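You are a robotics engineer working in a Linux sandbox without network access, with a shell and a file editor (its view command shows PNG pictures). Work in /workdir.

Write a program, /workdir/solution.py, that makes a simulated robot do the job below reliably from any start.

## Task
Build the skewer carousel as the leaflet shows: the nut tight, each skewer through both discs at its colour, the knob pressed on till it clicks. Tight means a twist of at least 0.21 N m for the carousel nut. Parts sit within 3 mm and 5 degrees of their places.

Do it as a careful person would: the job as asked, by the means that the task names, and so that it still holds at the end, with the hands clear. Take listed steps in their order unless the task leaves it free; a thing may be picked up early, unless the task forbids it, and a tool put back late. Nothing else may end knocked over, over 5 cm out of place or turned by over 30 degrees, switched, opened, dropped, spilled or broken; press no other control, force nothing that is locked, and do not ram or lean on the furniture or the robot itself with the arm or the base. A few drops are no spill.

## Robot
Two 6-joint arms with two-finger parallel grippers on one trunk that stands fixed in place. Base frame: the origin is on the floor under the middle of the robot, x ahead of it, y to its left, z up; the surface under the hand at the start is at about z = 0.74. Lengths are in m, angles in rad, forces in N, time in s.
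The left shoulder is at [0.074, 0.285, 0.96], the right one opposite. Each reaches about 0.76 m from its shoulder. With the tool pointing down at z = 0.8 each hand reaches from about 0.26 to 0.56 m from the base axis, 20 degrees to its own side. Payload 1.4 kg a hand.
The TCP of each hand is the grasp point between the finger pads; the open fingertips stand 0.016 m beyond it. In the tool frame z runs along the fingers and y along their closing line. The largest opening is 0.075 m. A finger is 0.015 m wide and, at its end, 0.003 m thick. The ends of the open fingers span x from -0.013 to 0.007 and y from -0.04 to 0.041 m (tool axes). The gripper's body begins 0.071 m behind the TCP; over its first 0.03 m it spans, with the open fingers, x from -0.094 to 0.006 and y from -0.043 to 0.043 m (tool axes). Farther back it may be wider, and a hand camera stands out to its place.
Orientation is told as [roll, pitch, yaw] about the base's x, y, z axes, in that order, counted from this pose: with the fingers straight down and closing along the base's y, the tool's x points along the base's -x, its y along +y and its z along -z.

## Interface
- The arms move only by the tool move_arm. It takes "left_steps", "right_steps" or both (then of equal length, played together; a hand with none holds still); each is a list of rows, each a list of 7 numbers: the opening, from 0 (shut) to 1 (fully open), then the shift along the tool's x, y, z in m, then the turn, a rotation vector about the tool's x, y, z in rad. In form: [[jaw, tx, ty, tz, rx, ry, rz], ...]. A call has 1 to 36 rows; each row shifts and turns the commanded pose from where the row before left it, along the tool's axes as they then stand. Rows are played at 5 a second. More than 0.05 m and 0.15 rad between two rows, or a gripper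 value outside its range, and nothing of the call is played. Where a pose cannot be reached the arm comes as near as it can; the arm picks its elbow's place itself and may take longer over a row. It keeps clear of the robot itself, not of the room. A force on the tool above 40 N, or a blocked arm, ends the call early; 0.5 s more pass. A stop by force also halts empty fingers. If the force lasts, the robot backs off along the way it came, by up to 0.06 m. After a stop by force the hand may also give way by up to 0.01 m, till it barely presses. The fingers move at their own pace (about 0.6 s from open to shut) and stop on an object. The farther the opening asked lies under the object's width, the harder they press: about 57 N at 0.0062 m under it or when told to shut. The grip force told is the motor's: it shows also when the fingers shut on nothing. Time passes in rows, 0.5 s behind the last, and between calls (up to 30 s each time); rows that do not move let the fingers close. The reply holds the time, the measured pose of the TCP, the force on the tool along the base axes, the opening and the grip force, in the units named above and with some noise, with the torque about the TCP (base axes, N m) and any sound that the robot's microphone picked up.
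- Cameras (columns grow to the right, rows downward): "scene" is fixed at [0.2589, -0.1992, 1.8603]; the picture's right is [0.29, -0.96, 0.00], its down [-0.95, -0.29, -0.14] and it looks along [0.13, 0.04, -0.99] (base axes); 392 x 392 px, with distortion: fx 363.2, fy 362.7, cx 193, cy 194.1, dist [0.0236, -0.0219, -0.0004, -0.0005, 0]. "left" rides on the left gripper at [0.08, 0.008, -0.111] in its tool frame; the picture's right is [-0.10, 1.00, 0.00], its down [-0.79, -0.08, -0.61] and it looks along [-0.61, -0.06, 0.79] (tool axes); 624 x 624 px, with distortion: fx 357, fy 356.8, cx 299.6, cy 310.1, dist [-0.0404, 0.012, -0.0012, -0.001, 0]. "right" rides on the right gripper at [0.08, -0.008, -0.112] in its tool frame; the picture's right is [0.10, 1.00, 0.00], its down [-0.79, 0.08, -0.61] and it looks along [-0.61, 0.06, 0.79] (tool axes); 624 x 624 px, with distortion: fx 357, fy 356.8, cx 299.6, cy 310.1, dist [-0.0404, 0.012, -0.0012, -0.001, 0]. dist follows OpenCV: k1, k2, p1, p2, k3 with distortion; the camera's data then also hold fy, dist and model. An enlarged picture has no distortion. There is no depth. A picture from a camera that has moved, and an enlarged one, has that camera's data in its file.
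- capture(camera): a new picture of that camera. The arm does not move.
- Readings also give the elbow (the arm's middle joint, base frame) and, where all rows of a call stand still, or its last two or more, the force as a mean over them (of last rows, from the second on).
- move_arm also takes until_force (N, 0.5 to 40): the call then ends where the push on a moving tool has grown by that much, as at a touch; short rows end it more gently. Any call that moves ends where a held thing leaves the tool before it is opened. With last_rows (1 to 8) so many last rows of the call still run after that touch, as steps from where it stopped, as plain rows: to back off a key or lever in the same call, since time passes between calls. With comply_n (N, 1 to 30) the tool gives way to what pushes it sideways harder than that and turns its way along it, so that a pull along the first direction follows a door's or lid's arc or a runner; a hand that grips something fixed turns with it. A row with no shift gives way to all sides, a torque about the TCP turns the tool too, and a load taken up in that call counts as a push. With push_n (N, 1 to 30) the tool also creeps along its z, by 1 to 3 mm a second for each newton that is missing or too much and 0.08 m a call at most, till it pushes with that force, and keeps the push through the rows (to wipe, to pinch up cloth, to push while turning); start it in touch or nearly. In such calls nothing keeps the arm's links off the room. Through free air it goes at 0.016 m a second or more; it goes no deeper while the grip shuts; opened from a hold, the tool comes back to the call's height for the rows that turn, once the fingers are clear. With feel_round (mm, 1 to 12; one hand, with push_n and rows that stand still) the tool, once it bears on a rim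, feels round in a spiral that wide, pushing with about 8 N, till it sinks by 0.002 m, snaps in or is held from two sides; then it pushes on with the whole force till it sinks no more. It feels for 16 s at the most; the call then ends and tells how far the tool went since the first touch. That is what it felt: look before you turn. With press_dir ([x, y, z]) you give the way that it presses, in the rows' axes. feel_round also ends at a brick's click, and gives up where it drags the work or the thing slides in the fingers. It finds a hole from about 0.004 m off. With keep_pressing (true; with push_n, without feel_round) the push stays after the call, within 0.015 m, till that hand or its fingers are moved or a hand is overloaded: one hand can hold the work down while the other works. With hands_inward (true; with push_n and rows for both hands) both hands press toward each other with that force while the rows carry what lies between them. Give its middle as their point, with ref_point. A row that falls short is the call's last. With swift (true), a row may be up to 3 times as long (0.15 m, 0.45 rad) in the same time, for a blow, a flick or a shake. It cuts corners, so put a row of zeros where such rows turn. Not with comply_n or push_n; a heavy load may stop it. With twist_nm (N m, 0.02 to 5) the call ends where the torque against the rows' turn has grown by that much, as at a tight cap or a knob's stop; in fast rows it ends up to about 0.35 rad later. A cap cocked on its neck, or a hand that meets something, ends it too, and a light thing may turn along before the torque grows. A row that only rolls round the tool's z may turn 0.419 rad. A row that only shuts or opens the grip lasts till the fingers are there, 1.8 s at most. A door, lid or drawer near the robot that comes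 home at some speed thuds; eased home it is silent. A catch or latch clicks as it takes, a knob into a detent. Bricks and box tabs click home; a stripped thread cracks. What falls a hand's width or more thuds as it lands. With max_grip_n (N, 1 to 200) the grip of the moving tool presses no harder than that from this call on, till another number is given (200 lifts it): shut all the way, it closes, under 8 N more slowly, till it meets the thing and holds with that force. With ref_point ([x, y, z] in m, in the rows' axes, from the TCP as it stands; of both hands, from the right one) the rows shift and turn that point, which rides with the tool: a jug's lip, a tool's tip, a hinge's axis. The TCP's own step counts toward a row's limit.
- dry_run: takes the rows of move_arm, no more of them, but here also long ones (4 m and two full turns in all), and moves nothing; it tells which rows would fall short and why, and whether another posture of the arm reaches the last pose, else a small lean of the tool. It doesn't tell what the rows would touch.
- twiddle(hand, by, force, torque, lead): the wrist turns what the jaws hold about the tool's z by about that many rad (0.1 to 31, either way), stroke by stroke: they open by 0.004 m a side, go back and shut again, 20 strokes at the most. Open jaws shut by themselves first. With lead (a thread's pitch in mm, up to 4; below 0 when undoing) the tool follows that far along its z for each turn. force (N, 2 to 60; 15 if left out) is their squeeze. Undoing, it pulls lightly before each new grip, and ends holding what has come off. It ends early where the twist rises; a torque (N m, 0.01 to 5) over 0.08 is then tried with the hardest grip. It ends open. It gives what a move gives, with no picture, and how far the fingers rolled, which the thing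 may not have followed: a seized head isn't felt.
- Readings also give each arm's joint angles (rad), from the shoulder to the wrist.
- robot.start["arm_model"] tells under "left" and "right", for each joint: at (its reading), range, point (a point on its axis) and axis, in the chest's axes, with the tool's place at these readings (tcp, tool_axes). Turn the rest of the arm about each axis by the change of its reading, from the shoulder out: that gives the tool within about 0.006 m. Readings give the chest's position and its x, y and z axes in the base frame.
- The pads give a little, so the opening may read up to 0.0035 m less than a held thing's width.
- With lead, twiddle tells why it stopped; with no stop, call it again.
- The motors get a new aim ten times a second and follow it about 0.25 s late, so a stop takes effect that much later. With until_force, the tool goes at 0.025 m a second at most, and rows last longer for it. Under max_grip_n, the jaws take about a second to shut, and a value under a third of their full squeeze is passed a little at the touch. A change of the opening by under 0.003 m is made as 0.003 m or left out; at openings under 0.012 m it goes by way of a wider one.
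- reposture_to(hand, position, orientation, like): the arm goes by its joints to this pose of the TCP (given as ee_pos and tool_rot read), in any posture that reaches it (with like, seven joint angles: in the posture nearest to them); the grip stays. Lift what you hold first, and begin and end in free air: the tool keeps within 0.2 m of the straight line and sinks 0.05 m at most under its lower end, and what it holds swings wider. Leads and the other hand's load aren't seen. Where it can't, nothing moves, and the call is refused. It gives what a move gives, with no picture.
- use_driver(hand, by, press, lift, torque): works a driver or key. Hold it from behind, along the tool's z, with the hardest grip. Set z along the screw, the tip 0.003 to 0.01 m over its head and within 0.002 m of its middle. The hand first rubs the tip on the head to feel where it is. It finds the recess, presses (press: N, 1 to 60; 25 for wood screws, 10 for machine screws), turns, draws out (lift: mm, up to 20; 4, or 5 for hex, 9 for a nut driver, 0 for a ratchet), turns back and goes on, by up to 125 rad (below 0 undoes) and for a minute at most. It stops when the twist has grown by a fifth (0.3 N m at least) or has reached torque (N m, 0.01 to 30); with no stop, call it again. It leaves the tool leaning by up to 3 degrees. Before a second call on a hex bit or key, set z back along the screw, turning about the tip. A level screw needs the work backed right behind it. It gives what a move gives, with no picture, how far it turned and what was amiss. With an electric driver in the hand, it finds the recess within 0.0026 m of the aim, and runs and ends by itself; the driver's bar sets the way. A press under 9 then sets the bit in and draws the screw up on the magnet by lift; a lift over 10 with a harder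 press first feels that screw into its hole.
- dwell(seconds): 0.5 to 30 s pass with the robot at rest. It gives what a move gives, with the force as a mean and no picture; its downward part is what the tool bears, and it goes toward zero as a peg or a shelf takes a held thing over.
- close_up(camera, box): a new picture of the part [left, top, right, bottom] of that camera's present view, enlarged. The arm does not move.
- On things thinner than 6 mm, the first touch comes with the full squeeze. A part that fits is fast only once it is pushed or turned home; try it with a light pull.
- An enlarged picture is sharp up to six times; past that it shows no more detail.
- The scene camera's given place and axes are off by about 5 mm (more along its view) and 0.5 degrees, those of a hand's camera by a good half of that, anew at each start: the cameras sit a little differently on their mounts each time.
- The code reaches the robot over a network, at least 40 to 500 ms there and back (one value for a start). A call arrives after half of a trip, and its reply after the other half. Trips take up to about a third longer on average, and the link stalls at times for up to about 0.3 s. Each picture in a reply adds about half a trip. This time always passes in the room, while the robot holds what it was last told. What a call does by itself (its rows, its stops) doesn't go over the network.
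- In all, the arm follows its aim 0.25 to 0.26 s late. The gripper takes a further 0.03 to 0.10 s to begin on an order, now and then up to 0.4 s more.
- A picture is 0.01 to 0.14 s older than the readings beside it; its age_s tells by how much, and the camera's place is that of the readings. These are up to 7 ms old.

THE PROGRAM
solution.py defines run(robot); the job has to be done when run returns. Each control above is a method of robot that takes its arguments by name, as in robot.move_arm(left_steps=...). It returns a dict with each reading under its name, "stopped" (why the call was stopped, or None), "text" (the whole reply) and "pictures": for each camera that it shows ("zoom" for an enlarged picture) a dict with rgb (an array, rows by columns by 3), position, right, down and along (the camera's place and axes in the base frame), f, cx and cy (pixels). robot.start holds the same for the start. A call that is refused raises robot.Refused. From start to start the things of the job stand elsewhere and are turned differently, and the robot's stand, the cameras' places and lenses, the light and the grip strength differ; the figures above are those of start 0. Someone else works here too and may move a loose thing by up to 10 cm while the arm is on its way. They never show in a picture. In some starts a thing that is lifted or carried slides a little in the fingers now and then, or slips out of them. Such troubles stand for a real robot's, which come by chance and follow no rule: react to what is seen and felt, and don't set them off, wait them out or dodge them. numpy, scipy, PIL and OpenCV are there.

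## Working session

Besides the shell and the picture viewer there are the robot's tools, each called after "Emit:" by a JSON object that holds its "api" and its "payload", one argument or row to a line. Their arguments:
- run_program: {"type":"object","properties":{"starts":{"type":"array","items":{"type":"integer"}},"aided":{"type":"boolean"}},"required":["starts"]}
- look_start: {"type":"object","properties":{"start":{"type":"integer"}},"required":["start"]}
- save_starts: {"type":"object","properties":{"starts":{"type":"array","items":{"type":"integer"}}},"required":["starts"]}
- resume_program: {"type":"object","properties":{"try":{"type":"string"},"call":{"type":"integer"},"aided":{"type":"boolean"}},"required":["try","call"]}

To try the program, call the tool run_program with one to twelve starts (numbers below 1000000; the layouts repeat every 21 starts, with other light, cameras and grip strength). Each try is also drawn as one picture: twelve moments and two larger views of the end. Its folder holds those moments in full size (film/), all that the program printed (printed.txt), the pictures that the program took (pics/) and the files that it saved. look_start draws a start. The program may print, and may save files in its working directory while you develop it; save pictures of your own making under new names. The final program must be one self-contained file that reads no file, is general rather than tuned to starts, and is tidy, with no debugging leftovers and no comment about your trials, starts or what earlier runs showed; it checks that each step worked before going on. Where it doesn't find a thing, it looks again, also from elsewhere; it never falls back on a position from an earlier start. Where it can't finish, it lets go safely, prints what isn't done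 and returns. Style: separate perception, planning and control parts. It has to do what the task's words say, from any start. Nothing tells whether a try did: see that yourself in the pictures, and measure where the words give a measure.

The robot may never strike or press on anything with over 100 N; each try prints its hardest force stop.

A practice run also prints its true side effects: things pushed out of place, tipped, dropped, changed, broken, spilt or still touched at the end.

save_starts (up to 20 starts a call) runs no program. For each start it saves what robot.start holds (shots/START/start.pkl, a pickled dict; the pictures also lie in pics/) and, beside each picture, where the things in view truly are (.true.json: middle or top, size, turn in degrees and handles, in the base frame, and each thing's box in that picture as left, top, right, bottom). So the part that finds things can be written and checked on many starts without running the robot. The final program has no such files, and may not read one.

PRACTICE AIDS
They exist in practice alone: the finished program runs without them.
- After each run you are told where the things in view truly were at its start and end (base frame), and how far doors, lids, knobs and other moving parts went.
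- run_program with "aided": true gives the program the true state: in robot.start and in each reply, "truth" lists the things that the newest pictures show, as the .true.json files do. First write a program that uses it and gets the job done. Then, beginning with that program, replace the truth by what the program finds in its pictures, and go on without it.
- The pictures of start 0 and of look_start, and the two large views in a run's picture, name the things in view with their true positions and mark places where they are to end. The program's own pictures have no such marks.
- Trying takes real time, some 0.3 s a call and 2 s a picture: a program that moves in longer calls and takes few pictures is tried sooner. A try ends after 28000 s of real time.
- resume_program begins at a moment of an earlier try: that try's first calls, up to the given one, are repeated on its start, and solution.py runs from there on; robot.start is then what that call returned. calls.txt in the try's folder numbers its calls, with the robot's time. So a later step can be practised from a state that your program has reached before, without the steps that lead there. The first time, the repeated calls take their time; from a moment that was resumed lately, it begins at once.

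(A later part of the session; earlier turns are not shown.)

```bash
cd /workdir; cat src/i_hand.py src/l_job.py
```

```text
# ======================================================================================
# Control: one hand
# ======================================================================================

class Trouble(Exception):
    """A step did not go as planned."""


class Hand:
    """Moves one arm to true poses, allowing for what its readings miss.

    command: the joint angles that the robot aims at. sure: whether these are known; a stop shifts them.
    """

    PLAY = 0.0025

    def __init__(self, robot, side, world):
        self.robot, self.side = robot, side
        self.calibration, self.planner = world.calibrations[side], Planner(world, side)
        self.linkage = self.calibration.linkage
        self.reply, self.sense = robot.start, np.zeros(6)
        self.command, self.sure = self.read_joints, True
        self.opening = min(self.reading('finger_gap'), FULL_OPENING)
        self.load = self.hold = self.partner = None
        self.heard = ''

    def reading(self, name):
        return self.reply[self.side + '_' + name]

    @property
    def read_joints(self):
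        return self.linkage.joints(read_pose(self.reply, self.side))

    @property
    def joints(self):
        q = self.read_joints
        return q + self.calibration.correction(q, self.sense)

    @property
    def pose(self):
        return self.linkage.tool(self.joints)

    @property
    def camera(self):
        return self.pose @ self.calibration.lens

    def solids(self):
        load = [] if self.load is None else [(self.load, self.pose @ self.hold)]
        return arm_solids(self.linkage, self.joints, self.reading('finger_gap')) + load

    def grips(self, part):
        return any(-3.5 * MM < self.reading('finger_gap') - width < 1.5 * MM for width in part.widths)

    def send(self, commands, **options):
        """Plays commanded joint angles as rows; tells why the robot stopped, if it did."""
        jaw = float(np.clip(self.opening / FULL_OPENING, 0, 1))
        dense, last = [], self.command
        for q in commands:
            d = difference(*self.linkage.tool(np.array([last, q])))
            dense += list(np.linspace(last, q, 2 + int(max(norm(d[:3]) / 0.045, norm(d[3:]) / 0.14)))[1:])
            last = q
        for first in range(0, len(dense), 36):
            path = np.array([self.command] + dense[first:first + 36])
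            poses, before = self.linkage.tool(path), self.read_joints
            rows = [[jaw, *difference(a, b).tolist()] for a, b in zip(poses, poses[1:])]
            self.reply = self.robot.move_arm(**{self.side + '_steps': rows}, **options)
            self.heard += str(self.reply.get('heard') or '')
            stopped = self.reply['stopped'] or ('out of reach' if 'hand out of reach' in self.reply['text'] else None)
            passed = [] if stopped else list(path[1:-1] + before - path[0])
            for step in np.diff([before] + passed + [self.read_joints], axis=0):
                self.sense = np.clip(self.sense + step / self.PLAY, -1, 1)
            self.command = self.read_joints if stopped else path[-1]
            if stopped:
                self.sure = False
                return stopped
        return None

    def reassure(self):
        """Tells the robot anew what to aim at, so that a long move ends where it should."""
        T = self.linkage.tool(self.command)
        angles = Rotation.from_matrix(T[:3, :3] @ FINGERS_DOWN).as_euler('xyz')
        try:
            self.reply = self.robot.reposture_to(hand=self.side, position=T[:3, 3].tolist(),
                                                 orientation=angles.tolist(), like=self.reading('joint angles'))
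            self.sure = not self.reply['stopped']
        except self.robot.Refused:
            print('REPOSTURE REFUSED', sys.exc_info()[1])  # DEBUG
            self.sure = False

    def commands(self, path, keep=True):
        """What to command for a path of true joint angles. With keep, the present lead over the arm stays."""
        lead, sense, last, commands = self.command - self.read_joints, self.sense, self.joints, []
        for k, q in enumerate(path):
            sense, last = np.clip(sense + (q - last) / self.PLAY, -1, 1), q
            share = 1 if keep else 1 - (k + 1) / len(path)
            commands.append(q - self.calibration.correction(q, sense) + share * lead)
        return commands

    def follow(self, path, keep=True, **options):
        return self.send(self.commands(path, keep), **options)

    def slide(self, goal, step=0.012, **options):
        """Moves the tool along a straight line; tells why the robot stopped, if it did."""
        start = self.pose
        d = difference(start, goal)
        count = 1 + int(max(norm(d[:3]) / step, norm(d[3:]) / 0.08))
        path = self.linkage.joints(np.array([blend(start, goal, (k + 1) / count) for k in range(count)]))
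        if self.linkage.margin(path).min() < -0.03:
            raise Trouble('out of reach')
        return self.follow(path, **options)

    def glide(self, goal, **options):
        """A slide through free air."""
        stopped = self.slide(goal, **options)
        if stopped:
            raise Trouble(stopped)

    def sink(self, goal, force, step=4 * MM):
        """Slides to the goal or until something holds out against that force; tells how far it stays short.
        The joints' own friction can stop it too, so it goes on as long as that gets it on."""
        way = unit(apply(goal, PAD) - apply(self.pose, PAD))

        def short():
            return (apply(goal, PAD) - apply(self.pose, PAD)) @ way

        for k in range(7):
            before = short()
            stopped = self.slide(goal, step, until_force=force + 2 * min(k, 2))
            trace(self, 'sink', goal)  # DEBUG
            if stopped and 'as was asked' not in stopped:
                raise Trouble(stopped)
            if -way @ self.reading('ft_force') > force + 2:
                self.relax()
                break
            if short() < 1.5 * MM or (k and before - short() < 1.2 * MM):
                break
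        return short()

    def rest(self):
        if gap(self.pose, self.planner.rest()) > 0.03:
            self.travel(self.planner.rest(), alone=False)

    def travel(self, goal, alone=True):
        """Goes to a pose by a free route; with alone, the other hand first gets out of the way."""
        if alone:
            self.partner.rest()
        if not self.sure:
            self.reassure()
        q = self.linkage.joints(goal)
        load = None if self.load is None else apply(self.hold, self.load.points)
        opening = max(self.opening, self.reading('finger_gap'))
        planner = self.planner.beside(self.partner.solids())
        way = planner.route(self.joints, q, opening, load) if self.linkage.margin(q) > 0 else None
        if way is None:
            raise Trouble('no free route')
        path = []
        for a, b in zip(way, way[1:]):
            share = np.linspace(0, 1, 1 + len(self.planner.leg(a, b, 0.035 if load is None else 0.025)))[1:, None]
            path += list(a + (b - a) * (share + share ** 2 * (3 - 2 * share)) / 2)
        stopped = self.follow(path, keep=False)
        trace(self, 'travel', goal)  # DEBUG
        if stopped or gap(self.pose, goal) > 0.02:
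            self.command, self.sure = self.read_joints, False
            raise Trouble(stopped or 'the arm fell short')

    def settle(self, goal, point=PAD, within=0.8 * MM, tries=4):
        """Corrects the pose until a point of the tool frame is where the goal has it."""
        for k in range(tries):
            now = self.pose
            if norm(apply(now, point) - apply(goal, point)) < within and norm(difference(now, goal)[3:]) < 0.01:
                return
            self.glide(blend(now, goal, 0.7 if k else 1.0))

    def set_jaws(self, opening, **options):
        self.opening = opening
        self.send([self.command] * 2, **options)

    def relax(self):
        """Lets the command go to where the arm is, so that nothing is pushed."""
        self.send([self.read_joints])

    def let_go(self, opening):
        self.relax()
        self.set_jaws(opening)
        self.load = None


# ======================================================================================
# The job
# ======================================================================================

class Job:
    """The leaflet's steps; each is checked, and tried again where it went wrong."""

    ATTEMPTS = 7

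    def __init__(self, robot):
        self.robot, self.world = robot, Map(robot.start)
        self.hands = left, right = [Hand(robot, side, self.world) for side in ('left', 'right')]
        left.partner, right.partner = right, left
        self.foot = Thing(FOOT, level=TABLE)
        self.eyes = Eyes(robot, self.world)
        self.scout = Scout(self.world, self.eyes, self.hands, self.foot)
        self.handling = Handling(self.world, self.eyes, self.hands)
        self.destination, self.lower_yaw, self.done = None, 0.0, 0

    def steps(self):
        return ([('find the parts', self.survey)]
                + [(f'put the {part.name} on', self.install, part) for part in STACK + [NUT]]
                + [('tighten the nut', self.tighten), ('find the holes', self.find_holes)]
                + [(f'put {part.name} {k + 1} in', self.install, part) for part in SKEWERS for k in range(4)]
                + [('put the knob on', self.install, KNOB), ('press the knob till it clicks', self.press_knob)])

    def survey(self):
        self.world.floor = BOARD + STUD_TOP
        for hand in self.hands:
            hand.rest()
            self.eyes.check_fingers(hand)
        self.scout.find([FOOT] + KIT)
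        self.scout.need(FOOT)

    def fetch_foot(self):
        """Makes sure that the foot is in the map, and within easy reach of both arms."""
        self.scout.need(FOOT)
        if self.handling.holder is None:
            goal = handy_spot(self.world, self.foot, np.array([hand.linkage.base for hand in self.hands]))
            if goal is not None:
                self.handling.haul(self.foot, goal)

    def place_for(self, part):
        """The shaft; or, for a skewer, the farthest free hole of its colour."""
        if part not in SKEWERS:
            return np.eye(4)
        places = [skewer_place(hole, self.lower_yaw) for hole in range(SKEWERS.index(part), 8, 2)]
        free = [P for P in places if all(norm((P - T)[:2, 3]) > 0.02 for _, T in self.foot.riders)]
        return max(free, key=lambda P: (self.foot.T @ P)[0, 3])

    def stuck(self, destination):
        """What the map has sitting over a place without having gone down to it."""
        place = self.foot.T @ destination.place
        return [thing for thing in self.world.things
                if thing.part is destination.part and norm((thing.T - place)[:2, 3]) < 0.015]

    def inspect(self, part, place, rise, hand=None):
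        """Where a part sits on the foot, as seen by this hand or else from two other sides; None if not there."""
        for bearing in ([None] if hand else []) + [-30 * DEG, 30 * DEG]:
            if bearing is not None:
                middle = apply(self.foot.T @ place, UP * (rise + part.shape.height) / 2)
                hand = self.scout.face(middle, bearing, distance=0.24)
            self.handling.sight(hand, self.foot, 8 * MM)
            T = self.eyes.look_at_rider(hand, self.foot, part, place, min(rise, 8 * MM) if bearing is None else rise)
            if T is not None:
                return T
        return None

    def confirm(self, destination, hand=None):
        """Looks whether the part has gone to its place, and enters in the map where it is."""
        part, home, riders = destination.part, destination.home, self.foot.riders
        self.foot.set_riders(riders + [(part, destination.place @ shift(z=home))])
        try:
            T = self.inspect(part, destination.place @ shift(z=home), destination.entry - home, hand)
        finally:
            self.foot.set_riders(riders)
        if T is None:
            destination.seen = None
            raise Trouble(f'the {part.name} is not at its place')
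        height = difference(destination.place, T)[2]
        if height > home + (4 if part.square else 8) * MM or (part.square and tilt_of(T) > 6 * DEG):
            self.world.things.append(Thing(part, self.foot.T @ T))
            raise Trouble(f'the {part.name} sits too high')
        self.foot.set_riders(riders + [(part, destination.place @ shift(z=height if part is NUT else home))])

    def install(self, part):
        handling, hand = self.handling, None
        self.fetch_foot()
        destination = self.destination = self.destination or Destination(part, self.foot, self.place_for(part))
        stuck = self.stuck(destination)
        if handling.holder is not None or stuck or destination.seen is None:
            hand = handling.holder or handling.pick_up(stuck or self.scout.need(part), destination)
            hand = handling.make_ready(hand, destination)
            handling.put_in(hand, destination)
        self.confirm(destination, hand)
        self.destination = None

    def measure_nut(self, hand=None):
        """Finds how high the nut sits."""
        T = self.inspect(NUT, shift(z=NUT.seat), THREAD_TOP + 8 * MM - NUT.seat, hand)
        if T is None:
            raise Trouble('the nut is not seen on the shaft')
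        self.foot.set_riders(self.foot.riders[:-1] + [(NUT, shift(z=T[2, 3]))])
        return T[2, 3]

    def tighten(self):
        self.fetch_foot()
        seat = self.foot.T @ shift(z=NUT.seat)
        grasp, span, cost, hand = min(((*hand.planner.sweep(seat), hand) for hand in self.hands), key=lambda o: o[2])
        if np.isinf(cost):
            raise Trouble('no hand can turn the nut')
        print('sweep', hand.side, 'span %.0f lean %.0f cost %.1f' % (span / DEG, math.atan2(-grasp[2, 0], -grasp[2, 2]) / DEG, cost))  # DEBUG
        hand.opening = jaw_room(NUT)
        hand.travel(seat @ pose(rot_z(-span / 2)) @ grasp @ RETREAT)
        seen = self.handling.sight(hand, self.foot, 8 * MM, FOOT.detail)
        T = self.eyes.look_at_rider(hand, self.foot, NUT, shift(z=NUT.seat), THREAD_TOP + 8 * MM - NUT.seat)
        screwing = Screwing(hand, seen, grasp, span, (self.foot.riders[-1][1] if T is None else T)[2, 3])
        hand.settle(screwing.tool(span / 2) @ shift(z=-0.025), within=1.5 * MM)
        hand.glide(screwing.tool(span / 2))
        try:
            screwing.swing_back()
            twist = screwing.run()
        finally:
            self.foot.set_riders(self.foot.riders[:-1] + [(NUT, shift(z=screwing.height))])
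            self.world.loosen(self.foot, None, 2 * MM, 3 * DEG)
        self.handling.leave(hand, jaw_room(NUT))
        if self.measure_nut(hand) > NUT.seat + 2.5 * MM:
            raise Trouble('the nut binds above its seat')
        print(f'The nut is tight: {twist:.2f} N m.')

    def find_holes(self):
        """Measures how the lower disc is turned against the upper one."""
        self.scout.need(FOOT)
        T = self.inspect(SILVER_DISC, shift(z=SILVER_DISC.seat), 0.0)
        self.lower_yaw = 0.0 if T is None else yaw_of(T)

    def press_knob(self):
        if not self.handling.clicked:
            self.fetch_foot()
            self.handling.press(self.foot, KNOB.seat + KNOB.shape.height)
        if not self.handling.clicked:
            raise Trouble('the knob does not click')

    def attempt(self, name, step, *arguments):
        """Tells whether the step could be done."""
        for k in range(self.ATTEMPTS):
            try:
                if k:
                    self.handling.recover()
                if k in (3, 5) and self.handling.holder is not None:
                    self.destination.seen = None
                    self.handling.put_down(self.handling.holder)
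                step(*arguments)
                return True
            except (Trouble, self.robot.Refused, ValueError) as trouble:
                print(f'Trouble at "{name}": {trouble}')
                failed(self)  # DEBUG
        return False

    def withdraw(self):
        """Sets down what is still held and takes both hands away."""
        if self.handling.holder is not None:
            self.handling.put_down(self.handling.holder)
        for hand in sorted(self.hands, key=lambda hand: -gap(hand.pose, hand.planner.rest())):
            hand.rest()

    def run(self):
        steps = self.steps()
        while self.done < len(steps) and self.attempt(*steps[self.done]):
            self.done += 1
            progress(self, steps[self.done - 1][0])  # DEBUG
        if self.done < len(steps):
            self.attempt('come free', self.handling.come_free)
        self.attempt('withdraw', self.withdraw)
        left = [step[0] for step in steps[self.done:]]
        print('Not done: ' + '; '.join(left) if left else 'The carousel is built.')


def run(robot):
    Job(robot).run()
```

```bash
cd /workdir; cat src/g_eyes.py src/j_scout.py
```

```text
# ======================================================================================
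# Perception: looking at things with the hands' cameras
# ======================================================================================

class Eyes:
    """Takes pictures and keeps the map up to date from them."""

    CLEAR, SEEN, CONFIRMED = 0.55, 0.42, 0.35

    def __init__(self, robot, world):
        self.robot, self.world = robot, world

    def picture(self, hand, points=None, slack=0.0):
        """An enlarged picture of these points (base frame), or of the camera's whole view."""
        view = hand.calibration.view
        low, high = np.zeros(2), view.size
        if points is not None:
            X = apply(inverse(hand.camera), points)
            pixels = view.project(np.vstack([X + aside for aside in ring(slack, 0, 4)]))
            low, high = np.clip([pixels.min(0), pixels.max(0)], 0, view.size)
            width = np.clip((high - low).max() + 16, view.size[0] / 6, view.size.min())
            low = np.clip((low + high - width) / 2, 0, view.size - width)
            high = low + width
        reply = self.robot.close_up(camera=hand.side, box=[int(v) for v in (*low, *high)])
        picture = Picture(reply['pictures']['zoom'], hand.calibration.gain)
        picture.truth = reply.get('truth', [])  # DEBUG
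        picture.side, picture.sense, picture.opening = hand.side, hand.sense, hand.reading('finger_gap')
        picture.q = hand.linkage.joints(picture.camera @ inverse(hand.calibration.mount))
        picture.load = [] if hand.load is None else [(hand.load.shape, hand.hold)]
        picture.partner = hand.partner.solids()
        return picture

    def glance(self, hand):
        """A picture of the camera's whole view, with the hand and its load masked."""
        picture = self.picture(hand)
        covers = [block.corners for block in hand_blocks(picture.opening)]
        covers += [] if hand.load is None else [apply(hand.hold, hand.load.points)]
        for corners in covers:
            pixels = picture.project(apply(inverse(hand.calibration.lens), corners)).clip(-3000, 3000)
            cv2.fillConvexPoly(picture.clear, cv2.convexHull(np.int32(pixels)), 0)
        picture.clear = cv2.erode(picture.clear, np.ones((17, 17)), borderType=cv2.BORDER_CONSTANT, borderValue=0)
        return picture

    def camera(self, picture):
        return self.world.calibrations[picture.side].camera(picture.q, picture.sense)[0]

    def screens(self, picture, shape, T, skip=None):
        """What may stand between the camera and a shape at pose T (camera frame)."""
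        tool, back = inverse(self.world.calibrations[picture.side].lens), inverse(self.camera(picture))
        found = [(block, tool) for block in hand_blocks(picture.opening)]
        found += [(load, tool @ hold) for load, hold in picture.load if load is not shape]
        sight = apply(T, UP * shape.height / 2)
        for body, P in self.world.bodies(skip) + picture.partner:
            if isinstance(body, Block):
                found += [(body, back @ P)] * bool(apply(P, body.corners)[:, 2].max() > BOARD + 0.01)
                continue
            middle = apply(back @ P, body.middle)
            nearest = sight * np.clip(middle @ sight / (sight @ sight), 0, 1)
            if norm(middle - nearest) < sum(math.hypot(s.radius, s.height / 2) for s in (shape, body.shape)):
                found.append((body.shape, back @ P))
        return found

    def fits(self, pictures, shape, poses, slack, information, skip=None, tries=3):
        """Fits of a shape near these poses (base frame), best first.
        With much slack, or where a wide shape fits poorly, it is also tried nearer, farther and tilted."""
        guesses = inverse(self.camera(pictures[0])) @ np.array(poses)
        screens = self.screens(pictures[0], shape, guesses[0], skip)
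        fits = search_shape(pictures, shape, guesses, slack, information, screens, tries)
        if slack > 30 * MM or (shape.radius > 0.05 and fits[0].score < self.CLEAR):
            guesses = [pose(p=farther * T[:3, 3]) @ T @ pose(turn(tilt)) for T in guesses
                       for farther in (0, -0.05, 0.05, -0.1, 0.1) for tilt in (0 * UP, *ring(5 * DEG, 0, 4))]
            fits += search_shape(pictures, shape, guesses, slack, information, screens, tries + 6)
        return sorted(fits, key=lambda fit: -fit.merit)

    def share(self, picture, material, X):
        """How much of these points (camera frame) has the material's hue."""
        sample = self.world.calibrations[picture.side].view.tones(1.0).reshape(-1, 3)[::7]
        return materials(picture.tones_at(X), sample)[material].mean()

    def check_fingers(self, hand):
        """Finds where the camera sits from the hand's own fingers."""
        shape = finger_shape(hand.reading('finger_gap'))
        picture = self.picture(hand, apply(hand.pose, np.vstack(shape.lines)))
        fit = search_shape([picture], shape, [inverse(hand.calibration.lens)], 8 * MM, spread(4 * MM, 0.4 * DEG))[0]
        if fit.score > self.SEEN:
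            self.world.learn_seat(hand.side, fit)
            self.world.solve()

    def note(self, thing, picture, fit):
        thing.sightings.append(Sighting(picture, fit, thing.shape))
        self.world.solve()

    def pictures_of(self, hand, part, T, slack, detail):
        pictures = [self.picture(hand, apply(T, part.points), slack)]
        return pictures + ([self.picture(hand, apply(T, detail), slack / 2)] if len(detail) else [])

    def look(self, hand, thing, slack=6 * MM, detail=()):
        """Looks at a thing, and closer at the points of detail; tells whether it is where the map has it.
        The farther off it seems, the clearer it has to be."""
        part = thing.part
        pictures = self.pictures_of(hand, part, thing.T, slack, detail)
        fit = self.fits(pictures, thing.shape, [thing.T], slack, spread(10 * MM, 3 * DEG, 5 * DEG), thing, 2)[0]
        miss = norm(apply(self.camera(pictures[0]) @ fit.T, part.middle) - apply(thing.T, part.middle))
        debug(self, pictures, thing.shape, fit, 'look ' + part.name, difference(thing.T, self.camera(pictures[0]) @ fit.T))  # DEBUG
        there = fit.score > np.interp(miss, [6 * MM, 15 * MM], [self.CONFIRMED, self.CLEAR])
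        if part in SKEWERS:
            head = apply(fit.T, part.flesh)
            there &= part is max(SKEWERS, key=lambda kind: self.share(pictures[0], kind.material, head))
        if there:
            self.note(thing, pictures[0], fit)
        return there

    def look_at_load(self, hand):
        """Finds how the held part sits in the fingers; tells whether it was seen."""
        part, lens = hand.load, hand.calibration.lens

        def swivels(T, degrees):
            return [inverse(lens) @ pose(rot_y(a * DEG), PAD) @ pose(p=-PAD) @ lens @ T for a in degrees]

        guess = inverse(lens) @ hand.hold
        pictures = self.pictures_of(hand, part, hand.pose @ hand.hold, 5 * MM, part.detail)
        screens = self.screens(pictures[0], part.shape, guess)
        at_pads = carry(inverse(hand.hold) @ pose(p=PAD))
        firm = at_pads.T @ np.diag(np.array([1.2 * MM, 0.6 * MM, 1.2 * MM, DEG, 2 * DEG, DEG]) ** -2) @ at_pads
        fit = fit_shape(pictures, part.shape, guess, firm, screens, (20, 12, 6, 3))
        slid = search_shape(pictures, part.shape, swivels(guess, (0, 4, -4, 9, -9, 16, -16, 25, -25)), 10 * MM,
                            firm / 5, screens, 4)[0]
        fit = slid if slid.score > fit.score + 0.06 else fit
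        if part.point is not None:
            starts = swivels(fit.T, np.arange(-7, 7.1, 0.5))
            scores = [fit_shape(pictures[1:], part.point, T, spread(0.6 * MM, 0.3 * DEG), screens, (8, 4)).score
                      for T in starts]
            if max(scores) > 0.3:
                fit = fit_shape(pictures, part.shape, starts[np.argmax(scores)], firm, screens, (6, 3))
            print('   tip %.2f at %.1f' % (max(scores), np.argmax(scores) / 2 - 7))  # DEBUG
        debug(self, pictures, part.shape, fit, ('slid ' if fit is slid else 'load ') + part.name, difference(hand.hold, lens @ fit.T))  # DEBUG
        if fit.score > self.CONFIRMED:
            hand.hold = lens @ fit.T
        return fit.score > self.CONFIRMED

    def look_at_rider(self, hand, foot, part, place, rise):
        """The pose on the foot of a part that should be at a place or up to rise above it; None if unseen.
        On the end of the bar a part may also be wedged askew."""
        T, shape = self.world.as_seen(foot) @ place, part.shown
        points = part.points[part.points[:, 2] > shape.height - 0.065]
        picture = self.picture(hand, np.vstack([apply(P, points) for P in (T, shift(z=rise) @ T)]), 3 * MM)
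        T = inverse(self.camera(picture)) @ T
        screens = [s for s in self.screens(picture, shape, T @ shift(z=rise / 2)) if s[0] is not part.shape]
        information = spread([0.7 * MM, 0.7 * MM, 3 * MM], DEG, 3 * DEG)

        def best(starts):
            fits = (fit_shape([picture], shape, T @ P, information, screens, (16, 10, 6, 3)) for P in starts)
            return max(fits, key=lambda fit: fit.merit)

        level = [shift(z=z) for z in np.arange(0, rise + MM, 2.5 * MM)]
        askew = [P @ pose(R) for P in level for R in attitudes((7, 14), 7) if abs((place @ P)[2, 3] - BAR_TOP) < 8 * MM]
        fit = best(level)
        if part.square and askew and fit.score < 0.6:
            wedged = best(askew)
            fit = wedged if wedged.score > max(fit.score, self.CLEAR) else fit
        debug(self, [picture], shape, fit, 'rider ' + part.name, difference(T, fit.T))  # DEBUG
        return place @ inverse(T) @ fit.T if fit.score > self.CONFIRMED else None

    def recognise(self, picture, thing, poses, slack):
        """Fits of a thing's round edges near any of these poses, best first and no two alike."""
        tilt = 4 * DEG if len(poses) == 1 else 12 * DEG
        found = []
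        for fit in self.fits([picture], thing.shape.plain(), poses, slack, spread(10 * MM, tilt), thing,
                             min(24, 1 + len(poses))):
            if all(gap(fit.T, other.T) > 4 * MM or fit.T[:3, 2] @ other.T[:3, 2] < 0.99 for other in found):
                found.append(fit)
        return found

    def turned(self, thing, views):
        """Fits of the thing's whole shape, given (picture, fit of its round edges) for some views."""
        shape, marks = thing.shape, thing.shape.marks()
        views = [(picture, fit.T, self.screens(picture, shape, fit.T, thing)) for picture, fit in views]

        def match(yaw):
            return sum(fit_shape([picture], marks, T @ pose(rot_z(yaw)), spread(0.3 * MM, 0.3 * DEG, 1.5 * DEG),
                                 screens, (5,)).score for picture, T, screens in views)

        def redness(yaw):
            rings = ring(HOLE_CIRCLE + 7 * MM, 4.4 * MM + (BLACK_DISC.seat if thing.part is FOOT else 0), 4)
            return sum(self.share(picture, 'red', apply(T @ pose(rot_z(yaw)), rings)) for picture, T, _ in views)

        yaw = max(np.arange(-45, 45, 3) * DEG, key=match) if thing.part.square else 0.0
        if any(part is BLACK_DISC for part, _ in thing.bodies()):
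            yaw = max((yaw, wrap(yaw + QUARTER / 2, QUARTER)), key=redness)
        return [fit_shape([picture], shape, T @ pose(rot_z(yaw)), spread(10 * MM, 3 * DEG), screens, (6, 4, 3))
                for picture, T, screens in views]

    def believable(self, thing, views):
        """Whether the fits show a thing of the right hue that rests on something and is not yet in the map."""
        part = thing.part
        poses = [self.camera(picture) @ fit.T for picture, fit in views]
        lowest = np.mean([apply(T, part.points)[:, 2].min() for T in poses])
        hue = 1.0 if part.material in ('black', 'steel') else np.mean(
            [self.share(picture, part.material, apply(fit.T, part.flesh)) for picture, fit in views])
        print('   believe low %.0f hue %.2f apart %.1f %.1f' % ((lowest - TABLE) / MM, hue, gap(*poses) / MM, math.acos(min(1, poses[0][:3, 2] @ poses[1][:3, 2])) / DEG))  # DEBUG
        core = apply(poses[0], part.core)
        return (min(fit.score for _, fit in views) > self.SEEN and hue > 0.25
                and TABLE - 0.015 < lowest < self.world.level(core) + 0.035
                and self.world.distance(core, fixtures=False) > 2 * MM)


# ======================================================================================
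# Control: moving the cameras to find things
# ======================================================================================

class Scout:
    """Finds the missing things of the job and enters them in the map."""

    ROUNDS, HINTS_TRIED = 3, 4
    BEARINGS = [(-32, 32), (45, -10), (-45, 10)]

    def __init__(self, world, eyes, hands, foot):
        self.world, self.eyes, self.hands, self.foot = world, eyes, hands, foot
        self.missing, self.glances, self.views, self.in_vain, self.rounds = [], [], None, [], 0

    def take_stock(self):
        lacking = list(KIT)
        for part in ([thing.part for thing in self.world.things] + [part for part, _ in self.foot.riders]
                     + [hand.load for hand in self.hands]):
            if part in lacking:
                lacking.remove(part)
        self.missing = [self.foot] * (self.foot not in self.world.things) + [Thing(part) for part in lacking]

    def face(self, target, bearing, hands=None, distance=0.21):
        """Brings the camera that suits best before a point, and returns its hand."""
        choices = [(*hand.planner.viewpoint(target, bearing, hand.reading('finger_gap'), distance), hand)
                   for hand in hands or [hand for hand in self.hands if hand.load is None]]
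        T, _, hand = min(choices, key=lambda c: c[1] + 10 * norm(target - c[2].linkage.base))
        if T is None:
            raise Trouble('no viewpoint')
        hand.travel(T)
        return hand

    def look_around(self):
        self.glances, self.views = [], None
        for hand in sorted(self.hands, key=lambda hand: -gap(hand.pose, hand.planner.rest())):
            for T in hand.planner.outlooks(self.rounds):
                hand.travel(T)
                self.glances.append(self.eyes.glance(hand))
        self.rounds += 1

    def look_near(self, place):
        self.glances, self.views, hands = [], None, None
        for bearing in (-30 * DEG, 0, 30 * DEG):
            hands = [self.face(np.r_[place[:2], BOARD], bearing, hands, 0.3)]
            self.glances.append(self.eyes.glance(hands[0]))

    def overviews(self):
        if self.views is None:
            self.views = [Overview(picture, self.eyes.camera(picture)) for picture in self.glances]
        return self.views

    def hints(self, thing):
        """Poses at which the thing may be, and their ranks. A laden foot shows by its topmost flat part.
        A part that got lost is likely near its trace, and may lie on top of another."""
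        part = top = thing.part
        level = TABLE if part is FOOT else BOARD - 2 * MM
        for rider, T in thing.riders:
            top, level = (rider, TABLE + T[2, 3]) if rider.flat else (top, level)
        poses, ranks = likely_places(top, self.overviews(), level)
        if part is FOOT:
            poses[:, :3, :3], poses[:, 2, 3] = rot_z(yaw_of(thing.T)), TABLE
        if part not in self.world.traces:
            return poses, ranks
        for middle, radius in self.world.plates() if part is not FOOT else ():
            level = middle[2] + (12 if part.flat else 4) * MM
            more, scores = likely_places(part, self.overviews(), level, middle[:2] + [[-radius], [radius]])
            over = norm((more[:, :3, :3] @ part.core + more[:, :3, 3] - middle)[:, :2], axis=1) < radius
            poses, ranks = np.concatenate([poses, more[over]]), np.r_[ranks, scores[over]]
        return poses, ranks + 0.25 * (norm((poses[:, :3, 3] - self.world.traces[part])[:, :2], axis=1) < 0.15)

    def examine(self, kin, hint, bearings):
        """Looks from two sides at a place. Returns which of the kindred things is there, with its views."""
        part = kin[0].part
        slack = 0.045 if part.flat else 0.012 if part in SKEWERS and tilt_of(hint) < 0.1 else 0.018
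        distance = 0.19 + 1.1 * part.shape.radius + 0.3 * part.shape.height
        poses = {thing: rest_poses(thing.part, hint) for thing in kin}
        hand = self.face(apply(hint, part.middle), bearings[0] * DEG, distance=distance)
        first = self.eyes.picture(hand, np.vstack([apply(T, part.points) for T in poses[kin[0]]]), slack)
        trials = [(thing, fit) for thing in kin for fit in self.eyes.recognise(first, thing, poses[thing], slack)[:3]]
        debug(self.eyes, [first], *max(((t.shape.plain(), f, 'first ' + t.part.name) for t, f in trials), key=lambda x: x[1].score))  # DEBUG
        trials = [(thing, fit, self.eyes.camera(first) @ fit.T) for thing, fit in trials if fit.score > Eyes.SEEN]
        if not trials:
            return None, []
        thing, _, T = max(trials, key=lambda trial: trial[1].merit)
        self.face(apply(T, thing.part.middle), bearings[1] * DEG, [hand], distance)
        second = self.eyes.picture(hand, apply(T, thing.part.points), 0.7 * slack)
        keep('examine', part.name, hint, [first, second], self.eyes)  # DEBUG
        pairs = [(thing, fit, self.eyes.recognise(second, thing, [T], 0.7 * slack)[0]) for thing, fit, T in trials]
        thing, *fits = max(pairs, key=lambda pair: pair[1].merit * pair[2].merit)
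        print('   pairs', ' | '.join('%s %d %.2f %.2f' % (t.part.name, tilt_of(self.eyes.camera(first) @ a.T) / DEG, a.score, b.score) for t, a, b in pairs))  # DEBUG
        views = list(zip((first, second), fits))
        return (thing, views) if self.eyes.believable(thing, views) else (None, [])

    def enter(self, thing, views):
        fits = self.eyes.turned(thing, views)
        thing.T = self.eyes.camera(views[0][0]) @ fits[0].T
        thing.memory = thing.T, spread(0.1, 1.0)
        self.world.things.append(thing)
        self.missing.remove(thing)
        for (picture, _), fit in zip(views, fits):
            self.eyes.note(thing, picture, fit)
            debug(self.eyes, [picture], thing.shape, fit, 'found ' + thing.part.name)  # DEBUG

    def study(self, thing):
        """More views of a large thing, which also tell the arms' errors. They count only if the hand that found it
        sees it at the same place in the end; tells whether it did."""
        finder = next(hand for hand in self.hands if hand.side == thing.sightings[-1].side)
        bearings = (0, -32, 32) if thing.part is FOOT and finder.partner.load is None else ()
        self.views, stayed = None, False
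        try:
            for hand, bearing in [(finder.partner, a) for a in bearings] + [(finder, 0)]:
                self.face(apply(thing.T, thing.part.middle), bearing * DEG, [hand], 0.3 if thing.part is FOOT else 0.22)
                detail = thing.part.detail if bearing == 0 else ()
                seen = self.eyes.look(hand, thing, 0.012 if hand is finder else 0.045, detail)
            stayed = seen
        finally:
            if not stayed:
                thing.sightings = []
                self.world.remove(thing)
                self.world.solve()
        return stayed

    def search(self, thing):
        """Tries the likeliest places that the latest glances show; one that was tried in vain ranks lower."""
        part = thing.part
        others = [other for pair in LOOK_ALIKES if part in pair for other in pair if other is not part]
        kin = [thing] + [next((t for t in self.missing if t.part is other), Thing(other)) for other in others]
        poses, ranks = self.hints(thing)
        cores = poses[:, :3, :3] @ part.core + poses[:, :3, 3]
        for _ in range(self.HINTS_TRIED):
            free = self.world.distance(cores, fixtures=False) > min(0.6 * part.shape.radius, 10 * MM)
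            if thing not in self.missing or not free.any():
                return
            spots = np.reshape([spot for other, spot in self.in_vain if other is part], (-1, 3))
            tries = (norm(cores[:, None] - spots, axis=2) < 25 * MM).sum(1)
            k = np.where(free, ranks - 0.25 * tries, -np.inf).argmax()
            self.in_vain.append((part, cores[k]))
            found, views = self.examine(kin, poses[k], self.BEARINGS[tries[k] % 3])
            if found in self.missing:
                self.in_vain.pop()
                self.enter(found, views)

    def find(self, wanted):
        """Searches for all that is missing, and again from elsewhere while one of the wanted parts is."""
        self.take_stock()
        try:
            for round_ in range(self.ROUNDS):
                if not any(thing.part in wanted for thing in self.missing):
                    break
                near = round_ != 1 and len(wanted) == 1 and wanted[0] in self.world.traces
                things = [thing for thing in self.missing if thing.part is wanted[0] or not near]
                for k, thing in enumerate(things):
                    self.world.floor = BOARD + 5 * MM + max([t.shape.height for t in self.missing] + [0.04])
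                    if k == 0:
                        self.look_near(self.world.traces[wanted[0]]) if near else self.look_around()
                    if thing in self.missing:
                        self.search(thing)
                        if thing.part.flat and thing not in self.missing and not self.study(thing):
                            self.missing.insert(0, thing)
                        if self.foot in self.missing:
                            break
        finally:
            self.world.floor = TABLE
        if not self.world.fixtures:
            racked = [thing for thing in self.world.things if thing.part in SKEWERS and tilt_of(thing.T) < 0.2]
            self.world.fixtures = find_boards(self.overviews()) + ([rack_under(racked)] if len(racked) > 1 else [])
        self.views = None

    def need(self, part):
        """The things of this kind that stand about; searches if the map has none."""
        if not any(thing.part is part for thing in self.world.things):
            self.find([part])
        things = [thing for thing in self.world.things if thing.part is part]
        if not things:
            raise Trouble(f'no {part.name} is to be seen')
        return things
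```

```bash
cd /workdir; cat src/a_geometry.py src/b_arm.py; cat dev/exp_bar3.py dev/dbg.py dev/build.py dev/tr.sh
```

```text
"""Builds the skewer carousel with two arms and their cameras.

Perception fits the outlines of the parts to the hands' pictures, and estimates the poses of all things together
with the errors of both arms. Planning chooses viewpoints, grasps and routes among the things of that map.
Control moves the hands, and looks and feels whether each step has worked. The job runs the leaflet's steps.
"""
import copy
import itertools
import math

import cv2
import numpy as np
from scipy.sparse.csgraph import dijkstra
from scipy.spatial import ConvexHull
from scipy.spatial.transform import Rotation

# ======================================================================================
# Geometry: poses are 4 x 4 matrices, lengths are metres, angles are radians
# ======================================================================================

MM = 0.001
DEG = math.pi / 180
UP = np.array([0.0, 0.0, 1.0])
FINGERS_DOWN = np.diag([-1.0, 1.0, -1.0])
norm = np.linalg.norm


def unit(v):
    v = np.asarray(v, float)
    return v / np.maximum(norm(v, axis=-1, keepdims=True), 1e-12)


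def turn(vector):
    """Rotation matrix of a rotation vector."""
    return cv2.Rodrigues(np.asarray(vector, float))[0]


def turn_vector(R):
    return Rotation.from_matrix(R).as_rotvec()


def rot_x(a):
    return turn([a, 0, 0])


def rot_y(a):
    return turn([0, a, 0])


def rot_z(a):
    return turn([0, 0, a])


def turn_onto(a, b):
    """The smallest rotation that takes direction a to direction b."""
    axis = np.cross(a, b)
    return turn(unit(axis) * math.atan2(norm(axis), np.dot(a, b)))


def pose(R=np.eye(3), p=(0, 0, 0)):
    T = np.eye(4)
    T[:3, :3], T[:3, 3] = R, p
    return T


def shift(x=0.0, y=0.0, z=0.0):
    return pose(p=(x, y, z))


def inverse(T):
    return pose(T[:3, :3].T, -T[:3, :3].T @ T[:3, 3])


def apply(T, points):
    return np.asarray(points, float) @ T[:3, :3].T + T[:3, 3]


def twist(d):
    """Pose of a small motion (shift, rotation vector)."""
    return pose(turn(d[3:]), d[:3])


def difference(A, B):
    """Shift and rotation vector that lead from pose A to pose B, in A's axes."""
    D = inverse(A) @ B
    return np.r_[D[:3, 3], turn_vector(D[:3, :3])]


def blend(A, B, share):
    return A @ twist(difference(A, B) * share)


def carry(T):
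    """Matrix that tells a small motion of a frame in the axes of a pose T that rides on it."""
    A = np.kron(np.eye(2), T[:3, :3].T)
    A[:3, 3:] = T[:3, :3].T @ np.cross(np.eye(3), T[:3, 3]).T
    return A


def gap(A, B):
    """Distance between the origins of two poses."""
    return norm(A[..., :3, 3] - B[..., :3, 3], axis=-1)


def ring(radius, z, count):
    a = np.arange(count) * 2 * math.pi / count
    return np.stack([radius * np.cos(a), radius * np.sin(a), z + 0 * a], 1)


def wrap(a, period=2 * math.pi):
    return (a + period / 2) % period - period / 2


def heading(v):
    return math.atan2(v[1], v[0])


def tilt_of(T):
    return math.acos(np.clip(T[2, 2], -1, 1))


def yaw_of(T):
    """Turn about the vertical that is left once the pose's z axis is set upright."""
    return heading((turn_onto(T[:3, 2], UP) @ T[:3, :3])[:, 0])


def upright(p, yaw=0.0):
    return pose(rot_z(yaw), p)


def tool_pose(p, yaw=0.0, lean=0.0):
    """Tool with a level closing line; the fingers lean from straight down toward the heading yaw."""
    return pose(rot_z(yaw) @ rot_y(-lean) @ FINGERS_DOWN, p)


# ======================================================================================
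# The arm's kinematics
# ======================================================================================

def about(axis, angles):
    """Rotation matrices about a base axis (0, 1 or 2), one for each angle."""
    R = np.zeros(np.shape(angles) + (3, 3))
    i, j = (axis + 1) % 3, (axis + 2) % 3
    R[..., axis, axis] = 1
    R[..., i, i] = R[..., j, j] = np.cos(angles)
    R[..., j, i], R[..., i, j] = np.sin(angles), -np.sin(angles)
    return R


class Linkage:
    """Closed-form kinematics. Joints: swing, shoulder, elbow, wrist pitch, wrist swing, roll."""

    def __init__(self, start, side):
        model = start['arm_model'][side]
        point = np.array(model['point']) + start['chest position']
        upper, fore, hinge = point[3] - point[1], point[4] - point[3], unit(model['axis'][5])
        wrist = point[5] + hinge * np.dot(point[4] - point[5], hinge)
        self.base = np.r_[point[0, :2], point[1, 2]]
        self.shoulder, self.upper, self.fore = norm(point[1] - self.base), norm(upper), norm(fore)
        self.crank = model['at'][3] - math.acos(np.dot(unit(upper), unit(fore)))
        self.neck = norm(wrist - point[4])
        self.reach = np.array(model['tool_axes']) @ (np.add(model['tcp'], start['chest position']) - wrist)
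        ranges = np.array(model['range'])
        self.limits = np.array([(-2.0, 2.0), ranges[1], (self.crank + 0.2, ranges[3, 1]), ranges[4],
                                (-1.3, 1.3), ranges[6]])

    def joints(self, T):
        """Joint angles for one or many tool poses; NaN beyond the arm's length."""
        R = T[..., :3, :3]
        wrist = T[..., :3, 3] - R @ self.reach - self.base
        swing = np.arctan2(wrist[..., 1], wrist[..., 0])
        local = about(2, -swing) @ R @ FINGERS_DOWN
        pitch = np.arctan2(local[..., 0, 2], local[..., 2, 2])
        out = np.hypot(wrist[..., 0], wrist[..., 1]) + self.neck * np.sin(pitch) - self.shoulder
        up = wrist[..., 2] + self.neck * np.cos(pitch)
        a, b, d = self.upper, self.fore, np.hypot(out, up)
        with np.errstate(invalid='ignore'):
            shoulder = np.arctan2(out, up) - np.arccos((a * a + d * d - b * b) / (2 * a * d))
            elbow = np.arccos((d * d - a * a - b * b) / (2 * a * b)) + self.crank
        return np.stack([swing, shoulder, elbow, pitch + math.pi - shoulder - elbow,
                         -np.arcsin(np.clip(local[..., 1, 2], -1, 1)),
                         np.arctan2(local[..., 1, 0], local[..., 1, 1])], -1)

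    def frames(self, q):
        """Tool pose, and a point on each joint's axis with that axis, for one or many sets of angles."""
        q = np.asarray(q, float)
        plane = about(2, q[..., 0])
        shoulder = self.base + self.shoulder * plane[..., 0]
        elbow = shoulder + self.upper * (plane @ about(1, q[..., 1]))[..., 2]
        knuckle = elbow + self.fore * (plane @ about(1, q[..., 1] + q[..., 2] - self.crank))[..., 2]
        pitched = plane @ about(1, q[..., 1:4].sum(-1) - math.pi)
        wrist = knuckle - self.neck * pitched[..., 2]
        swung = pitched @ about(0, q[..., 4])
        T = np.zeros(q.shape[:-1] + (4, 4))
        T[..., :3, :3] = swung @ about(2, q[..., 5]) @ FINGERS_DOWN
        T[..., :3, 3], T[..., 3, 3] = wrist + T[..., :3, :3] @ self.reach, 1
        points = np.stack([self.base + 0 * wrist, shoulder, elbow, knuckle, wrist, wrist], -2)
        axes = np.stack([plane[..., 2]] + 3 * [plane[..., 1]] + [pitched[..., 0], swung[..., 2]], -2)
        return T, points, axes

    def tool(self, q):
        return self.frames(q)[0]

    def margin(self, q):
        """How far the angles stay from the joints' ends; negative where they cannot be taken."""
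        room = np.minimum(q - self.limits[:, 0], self.limits[:, 1] - q).min(-1)
        return np.nan_to_num(room, nan=-1.0)
_rng=[None]; _once=set()
def _r(job):
    if _rng[0] is None: _rng[0]=np.random.default_rng(int(job.things[0].T[0,3]*1e6))
    return _rng[0]
_pbt=Handling.pass_bar_top; _lower=Handling.lower; _pick=Handling.pick_up
def pbt(self,hand,d):
    rng=_r(self.world); e=np.zeros(3); y=0
    if ('e',d.part) not in _once:
        _once.add(('e',d.part))
        a=rng.uniform(0,6.28); m=rng.uniform(1,3)*MM; e=np.array((m*math.cos(a),m*math.sin(a),0)); y=rng.choice([-1,1])*rng.uniform(3,9)*DEG
        d.seen=d.seen@upright(e,y)
    n=hand.robot.n; h=hand.hold; r='ok'
    try: _pbt(self,hand,d)
    except Trouble as t: r=str(t); raise
    finally:
        n=hand.robot.n-n; self.eyes.look_at_load(hand)
        print('RESULT',d.part.name,r,'calls',n,'swing %.1f'%(norm(difference(h,hand.hold)[3:])/DEG),'e',e*1000,'%.1f'%(y/DEG))
def lower(self,hand,d):
    _lower(self,hand,d)
    if d.part.square and ('l',d.part) not in _once and _r(self.world).random()<FORCE:
        _once.add(('l',d.part)); raise Trouble('FORCED in lower')
    _once.add(('l',d.part))
def pick(self,things,d):
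    hand=_pick(self,things,d)
    if d.part in SWING and ('s',d.part) not in _once:
        _once.add(('s',d.part)); real=Planner.setting_down; n=[0]
        def fake(*a):
            n[0]+=1
            return None if n[0]<=SWING[d.part] else real(*a)
        Planner.setting_down=fake
        try: self.put_down(hand)
        finally: Planner.setting_down=real; print('RESULT put down',d.part.name,'option',n[0])
        raise Trouble('FORCED put down')
    return hand
Handling.pass_bar_top=pbt; Handling.lower=lower; Handling.pick_up=pick
import sys,pickle,os,time,traceback,builtins; sys.path.insert(0,'/workdir/dev')
from viz import *
np.set_printoptions(precision=1,suppress=True,linewidth=200)
_n=[0]; _seen={}; _t0=time.time(); _log=[None]; STOP_AT=None; MAX_FAILS=12; _fails=[0]
def print(*a):
    if __name__=='__main__' and not os.path.exists('solution.py') or os.getcwd()=='/workdir': return builtins.print(*a)
    if _log[0] is None: _log[0]=open('log.txt','w')
    builtins.print(*a,file=_log[0],flush=True)
def truths(L,name): return [t for t in L if name.split()[-1] in t['name'] and name.split()[0] in t['name']]
def debug(eyes,pictures,shape,fit,label,change=None):
    picture=pictures[0]; _n[0]+=1; W=eyes.camera(picture)@fit.T; mid=apply(W,[0,0,shape.height/2]); s=''
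    T=truths(picture.truth,label.split(' ',1)[1])
    if T:
        t=min(T,key=lambda t:norm(mid-t['centre'])); s='err %s yaw %.1f true tilt %d'%((mid-t['centre'])*1000,wrap(yaw_of(W)/DEG-t['yaw'],90),t['tilt'])
    else: s='at %s'%(mid*1000)
    if change is not None: s+=' change %s %s'%(change[:3]*1000,change[3:]/DEG)
    print('  [%d c%d %s] %s %.2f tilt %.1f %s'%(_n[0],getattr(eyes.robot,'n',0),picture.side[0],label,fit.score,tilt_of(W)/DEG,s))
    ims=[]
    for picture in pictures:
        im=bright(picture.rgb); scr=[(b,inverse(eyes.world.calibrations[picture.side].lens)) for b in hand_blocks(picture.opening)]
        draw(im,Outline(picture,shape,fit.T,scr,pitch=11).pixels); ims.append(im)
    im=ims[0]
    if len(ims)>1: im[:260,-260:]=cv2.resize(ims[1],(260,260),interpolation=cv2.INTER_AREA)
    cv2.putText(im,'%d %s %.2f'%(_n[0],label,fit.score),(5,615),0,.9,(0,255,255),2)
    os.makedirs('dbg',exist_ok=True); cv2.imwrite('dbg/%03d.jpg'%_n[0],im)
    if not label.startswith(('first','found')): pickle.dump((label,shape.__dict__|{'covers':[]},fit.T,[{k:v for k,v in slim(p,eyes).items() if k not in('clear',)}|{'rgb':cv2.imencode('.jpg',p.rgb,[1,96])[1]} for p in pictures]),open('dbg/%03d.pkl'%_n[0],'wb'))
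def trace(hand,label,goal):
    p=apply(hand.pose,PAD)-apply(goal,PAD); r=hand.reply
    print('    c%d %s %s off %s rot %.1f F %s Mz %.2f gap %.1f%s'%(hand.robot.n,hand.side[0],label,p*1000,norm(difference(goal,hand.pose)[3:])/DEG,np.array(hand.reading('ft_force')),hand.reading('ft_torque')[2],hand.reading('finger_gap')*1000,' STOP' if r['stopped'] else ''))
def progress(job,name):
    print('DONE',job.done,name,'call',job.robot.n,'t=%.0f real %.0f'%(max(h.reply['clock'] for h in job.hands),time.time()-_t0))
    if job.done==1: pickle.dump(([slim(p,job.eyes) for p in job.scout.glances],list(_seen.values())),open('glances.pkl','wb'))
    job.scout.glances=[]; job.scout.views=None
    checkpoint(job.robot,job.done,job)
    if job.done==STOP_AT: raise Stop
class Stop(Exception): pass
def failed(job):
    print('   at call',job.robot.n,' < '.join(f.name for f in traceback.extract_tb(sys.exc_info()[2])[::-1])); _fails[0]+=1
    g,v=job.scout.glances,job.scout.views; job.scout.glances=[]; job.scout.views=None
    checkpoint(job.robot,'fail%d'%_fails[0],job); job.scout.glances,job.scout.views=g,v
    if _fails[0]>=MAX_FAILS: raise Stop
def slim(p,eyes):
    d={k:v for k,v in p.__dict__.items() if k not in('_tones','partner','load')}; d['guess']=eyes.camera(p); d['lens']=eyes.world.calibrations[p.side].lens; return d
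def keep(kind,name,hint,pictures,eyes):
    if name in('knob','nut'): os.makedirs('keep',exist_ok=True); pickle.dump((name,hint,[slim(p,eyes) for p in pictures]),open('keep/%s_%03d.pkl'%(kind,_n[0]),'wb'))
class Counted:
    def __init__(s,robot,n=0): s._r=robot; s.n=n; s.start=robot.start; s.Refused=robot.Refused
    def __getattr__(s,name):
        f=getattr(s._r,name)
        def call(**kw):
            s.n+=1; r=f(**kw)
            for t in r.get('truth',[]): _seen[t['name'] if 'skewer' not in t['name'] or 'disc' in t['name'] else (t['name'],round(t['centre'][0],2))]=t
            if r.get('heard'): print('   HEARD',r['heard'],'at call',s.n,'t=%.0f'%r['clock'])
            L=[l for l in r.get('text','').split('\n') if l and not l.startswith(('left_','right_','left joints','right joints','chest','clock','truth','heard','stops so far')) and 'as was asked' not in l and 'torque grew' not in l]
            if L and name not in('close_up','capture'): print('   TEXT call',s.n,' | '.join(L)[:300])
            return r
        return call
def _named(): return {v.name:v for v in [*globals().values(),*SKEWERS] if isinstance(v,Part)}
def checkpoint(robot,name,state):
    class P(pickle.Pickler):
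        def persistent_id(s,o):
            if isinstance(o,Counted): return ('robot',)
            if isinstance(o,Part): return ('part',o.name)
            if isinstance(o,Overview): return ('none',)
            if isinstance(o,Shape):
                for p in _named().values():
                    if p.shape is o: return ('shape',p.name)
                    if p.shown is o: return ('shown',p.name)
            if isinstance(o,type) and globals().get(o.__name__) is o: return ('class',o.__name__)
        def reducer_override(s,o):
            if isinstance(o,Picture): o._tones={}
            return NotImplemented
    for h in state.hands: h.reply={k:v for k,v in h.reply.items() if k!='pictures'}
    P(open('cp_%s.pkl'%name,'wb')).dump((robot.n,state))
def restore(robot,run,name):
    robot=Counted(robot) if robot else None
    class U(pickle.Unpickler):
        def persistent_load(s,p): return robot if p[0]=='robot' else None if p[0]=='none' else _named()[p[1]] if p[0]=='part' else getattr(_named()[p[1]],p[0]) if p[0] in('shape','shown') else globals()[p[1]]
    n,state=U(open(rundir(run)+'/cp_%s.pkl'%name,'rb')).load()
    if robot: robot.n=n
    state.foot.set_riders(state.foot.riders)
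    state.handling.__dict__.setdefault('lost',None)
    for h in state.hands: h.planner.__dict__.setdefault('misses',[]); h.planner.__dict__.setdefault('stand_front',0.173); h.calibration.__dict__.setdefault('gain',1.0)
    return state
RESUME=None
def run(robot):
    job=restore(robot,*RESUME) if RESUME else Job(Counted(robot))
    try: job.run()
    except Stop: print('STOPPED')
    except Exception: print(traceback.format_exc())
    builtins.print('steps done',job.done,'fails',_fails[0],'calls',job.robot.n,'real %.0f cpu %.0f MB %.0f'%(time.time()-_t0,time.process_time(),__import__('resource').getrusage(0).ru_maxrss/1000))
import sys,glob,os,re
s=''.join(open(f).read() for f in sorted(glob.glob('/workdir/src/[a-z]_*.py')))
if sys.argv[1:]==['final']: s=''.join(l for l in s.splitlines(True) if '# DEBUG' not in l)
else: s+='\n\n'+open('/workdir/dev/dbg.py').read()+'\n'+'\n'.join(sys.argv[1:])+'\n'
compile(s,'s','exec'); open('/workdir/solution.py','w').write(s)
for d in /workdir/runs/$1*; do echo "== $(basename $d) $(tail -1 $d/printed.txt) blocks $(grep -c BLOCKED $d/log.txt)"; grep -A1 "Trouble\|HEARD\|TEXT\|Traceback\|HANDOVER" $d/log.txt | grep "Trouble\|at call\|HEARD\|TEXT\|Traceback\|HANDOVER" | cut -c1-${2:-170} | uniq; done
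```

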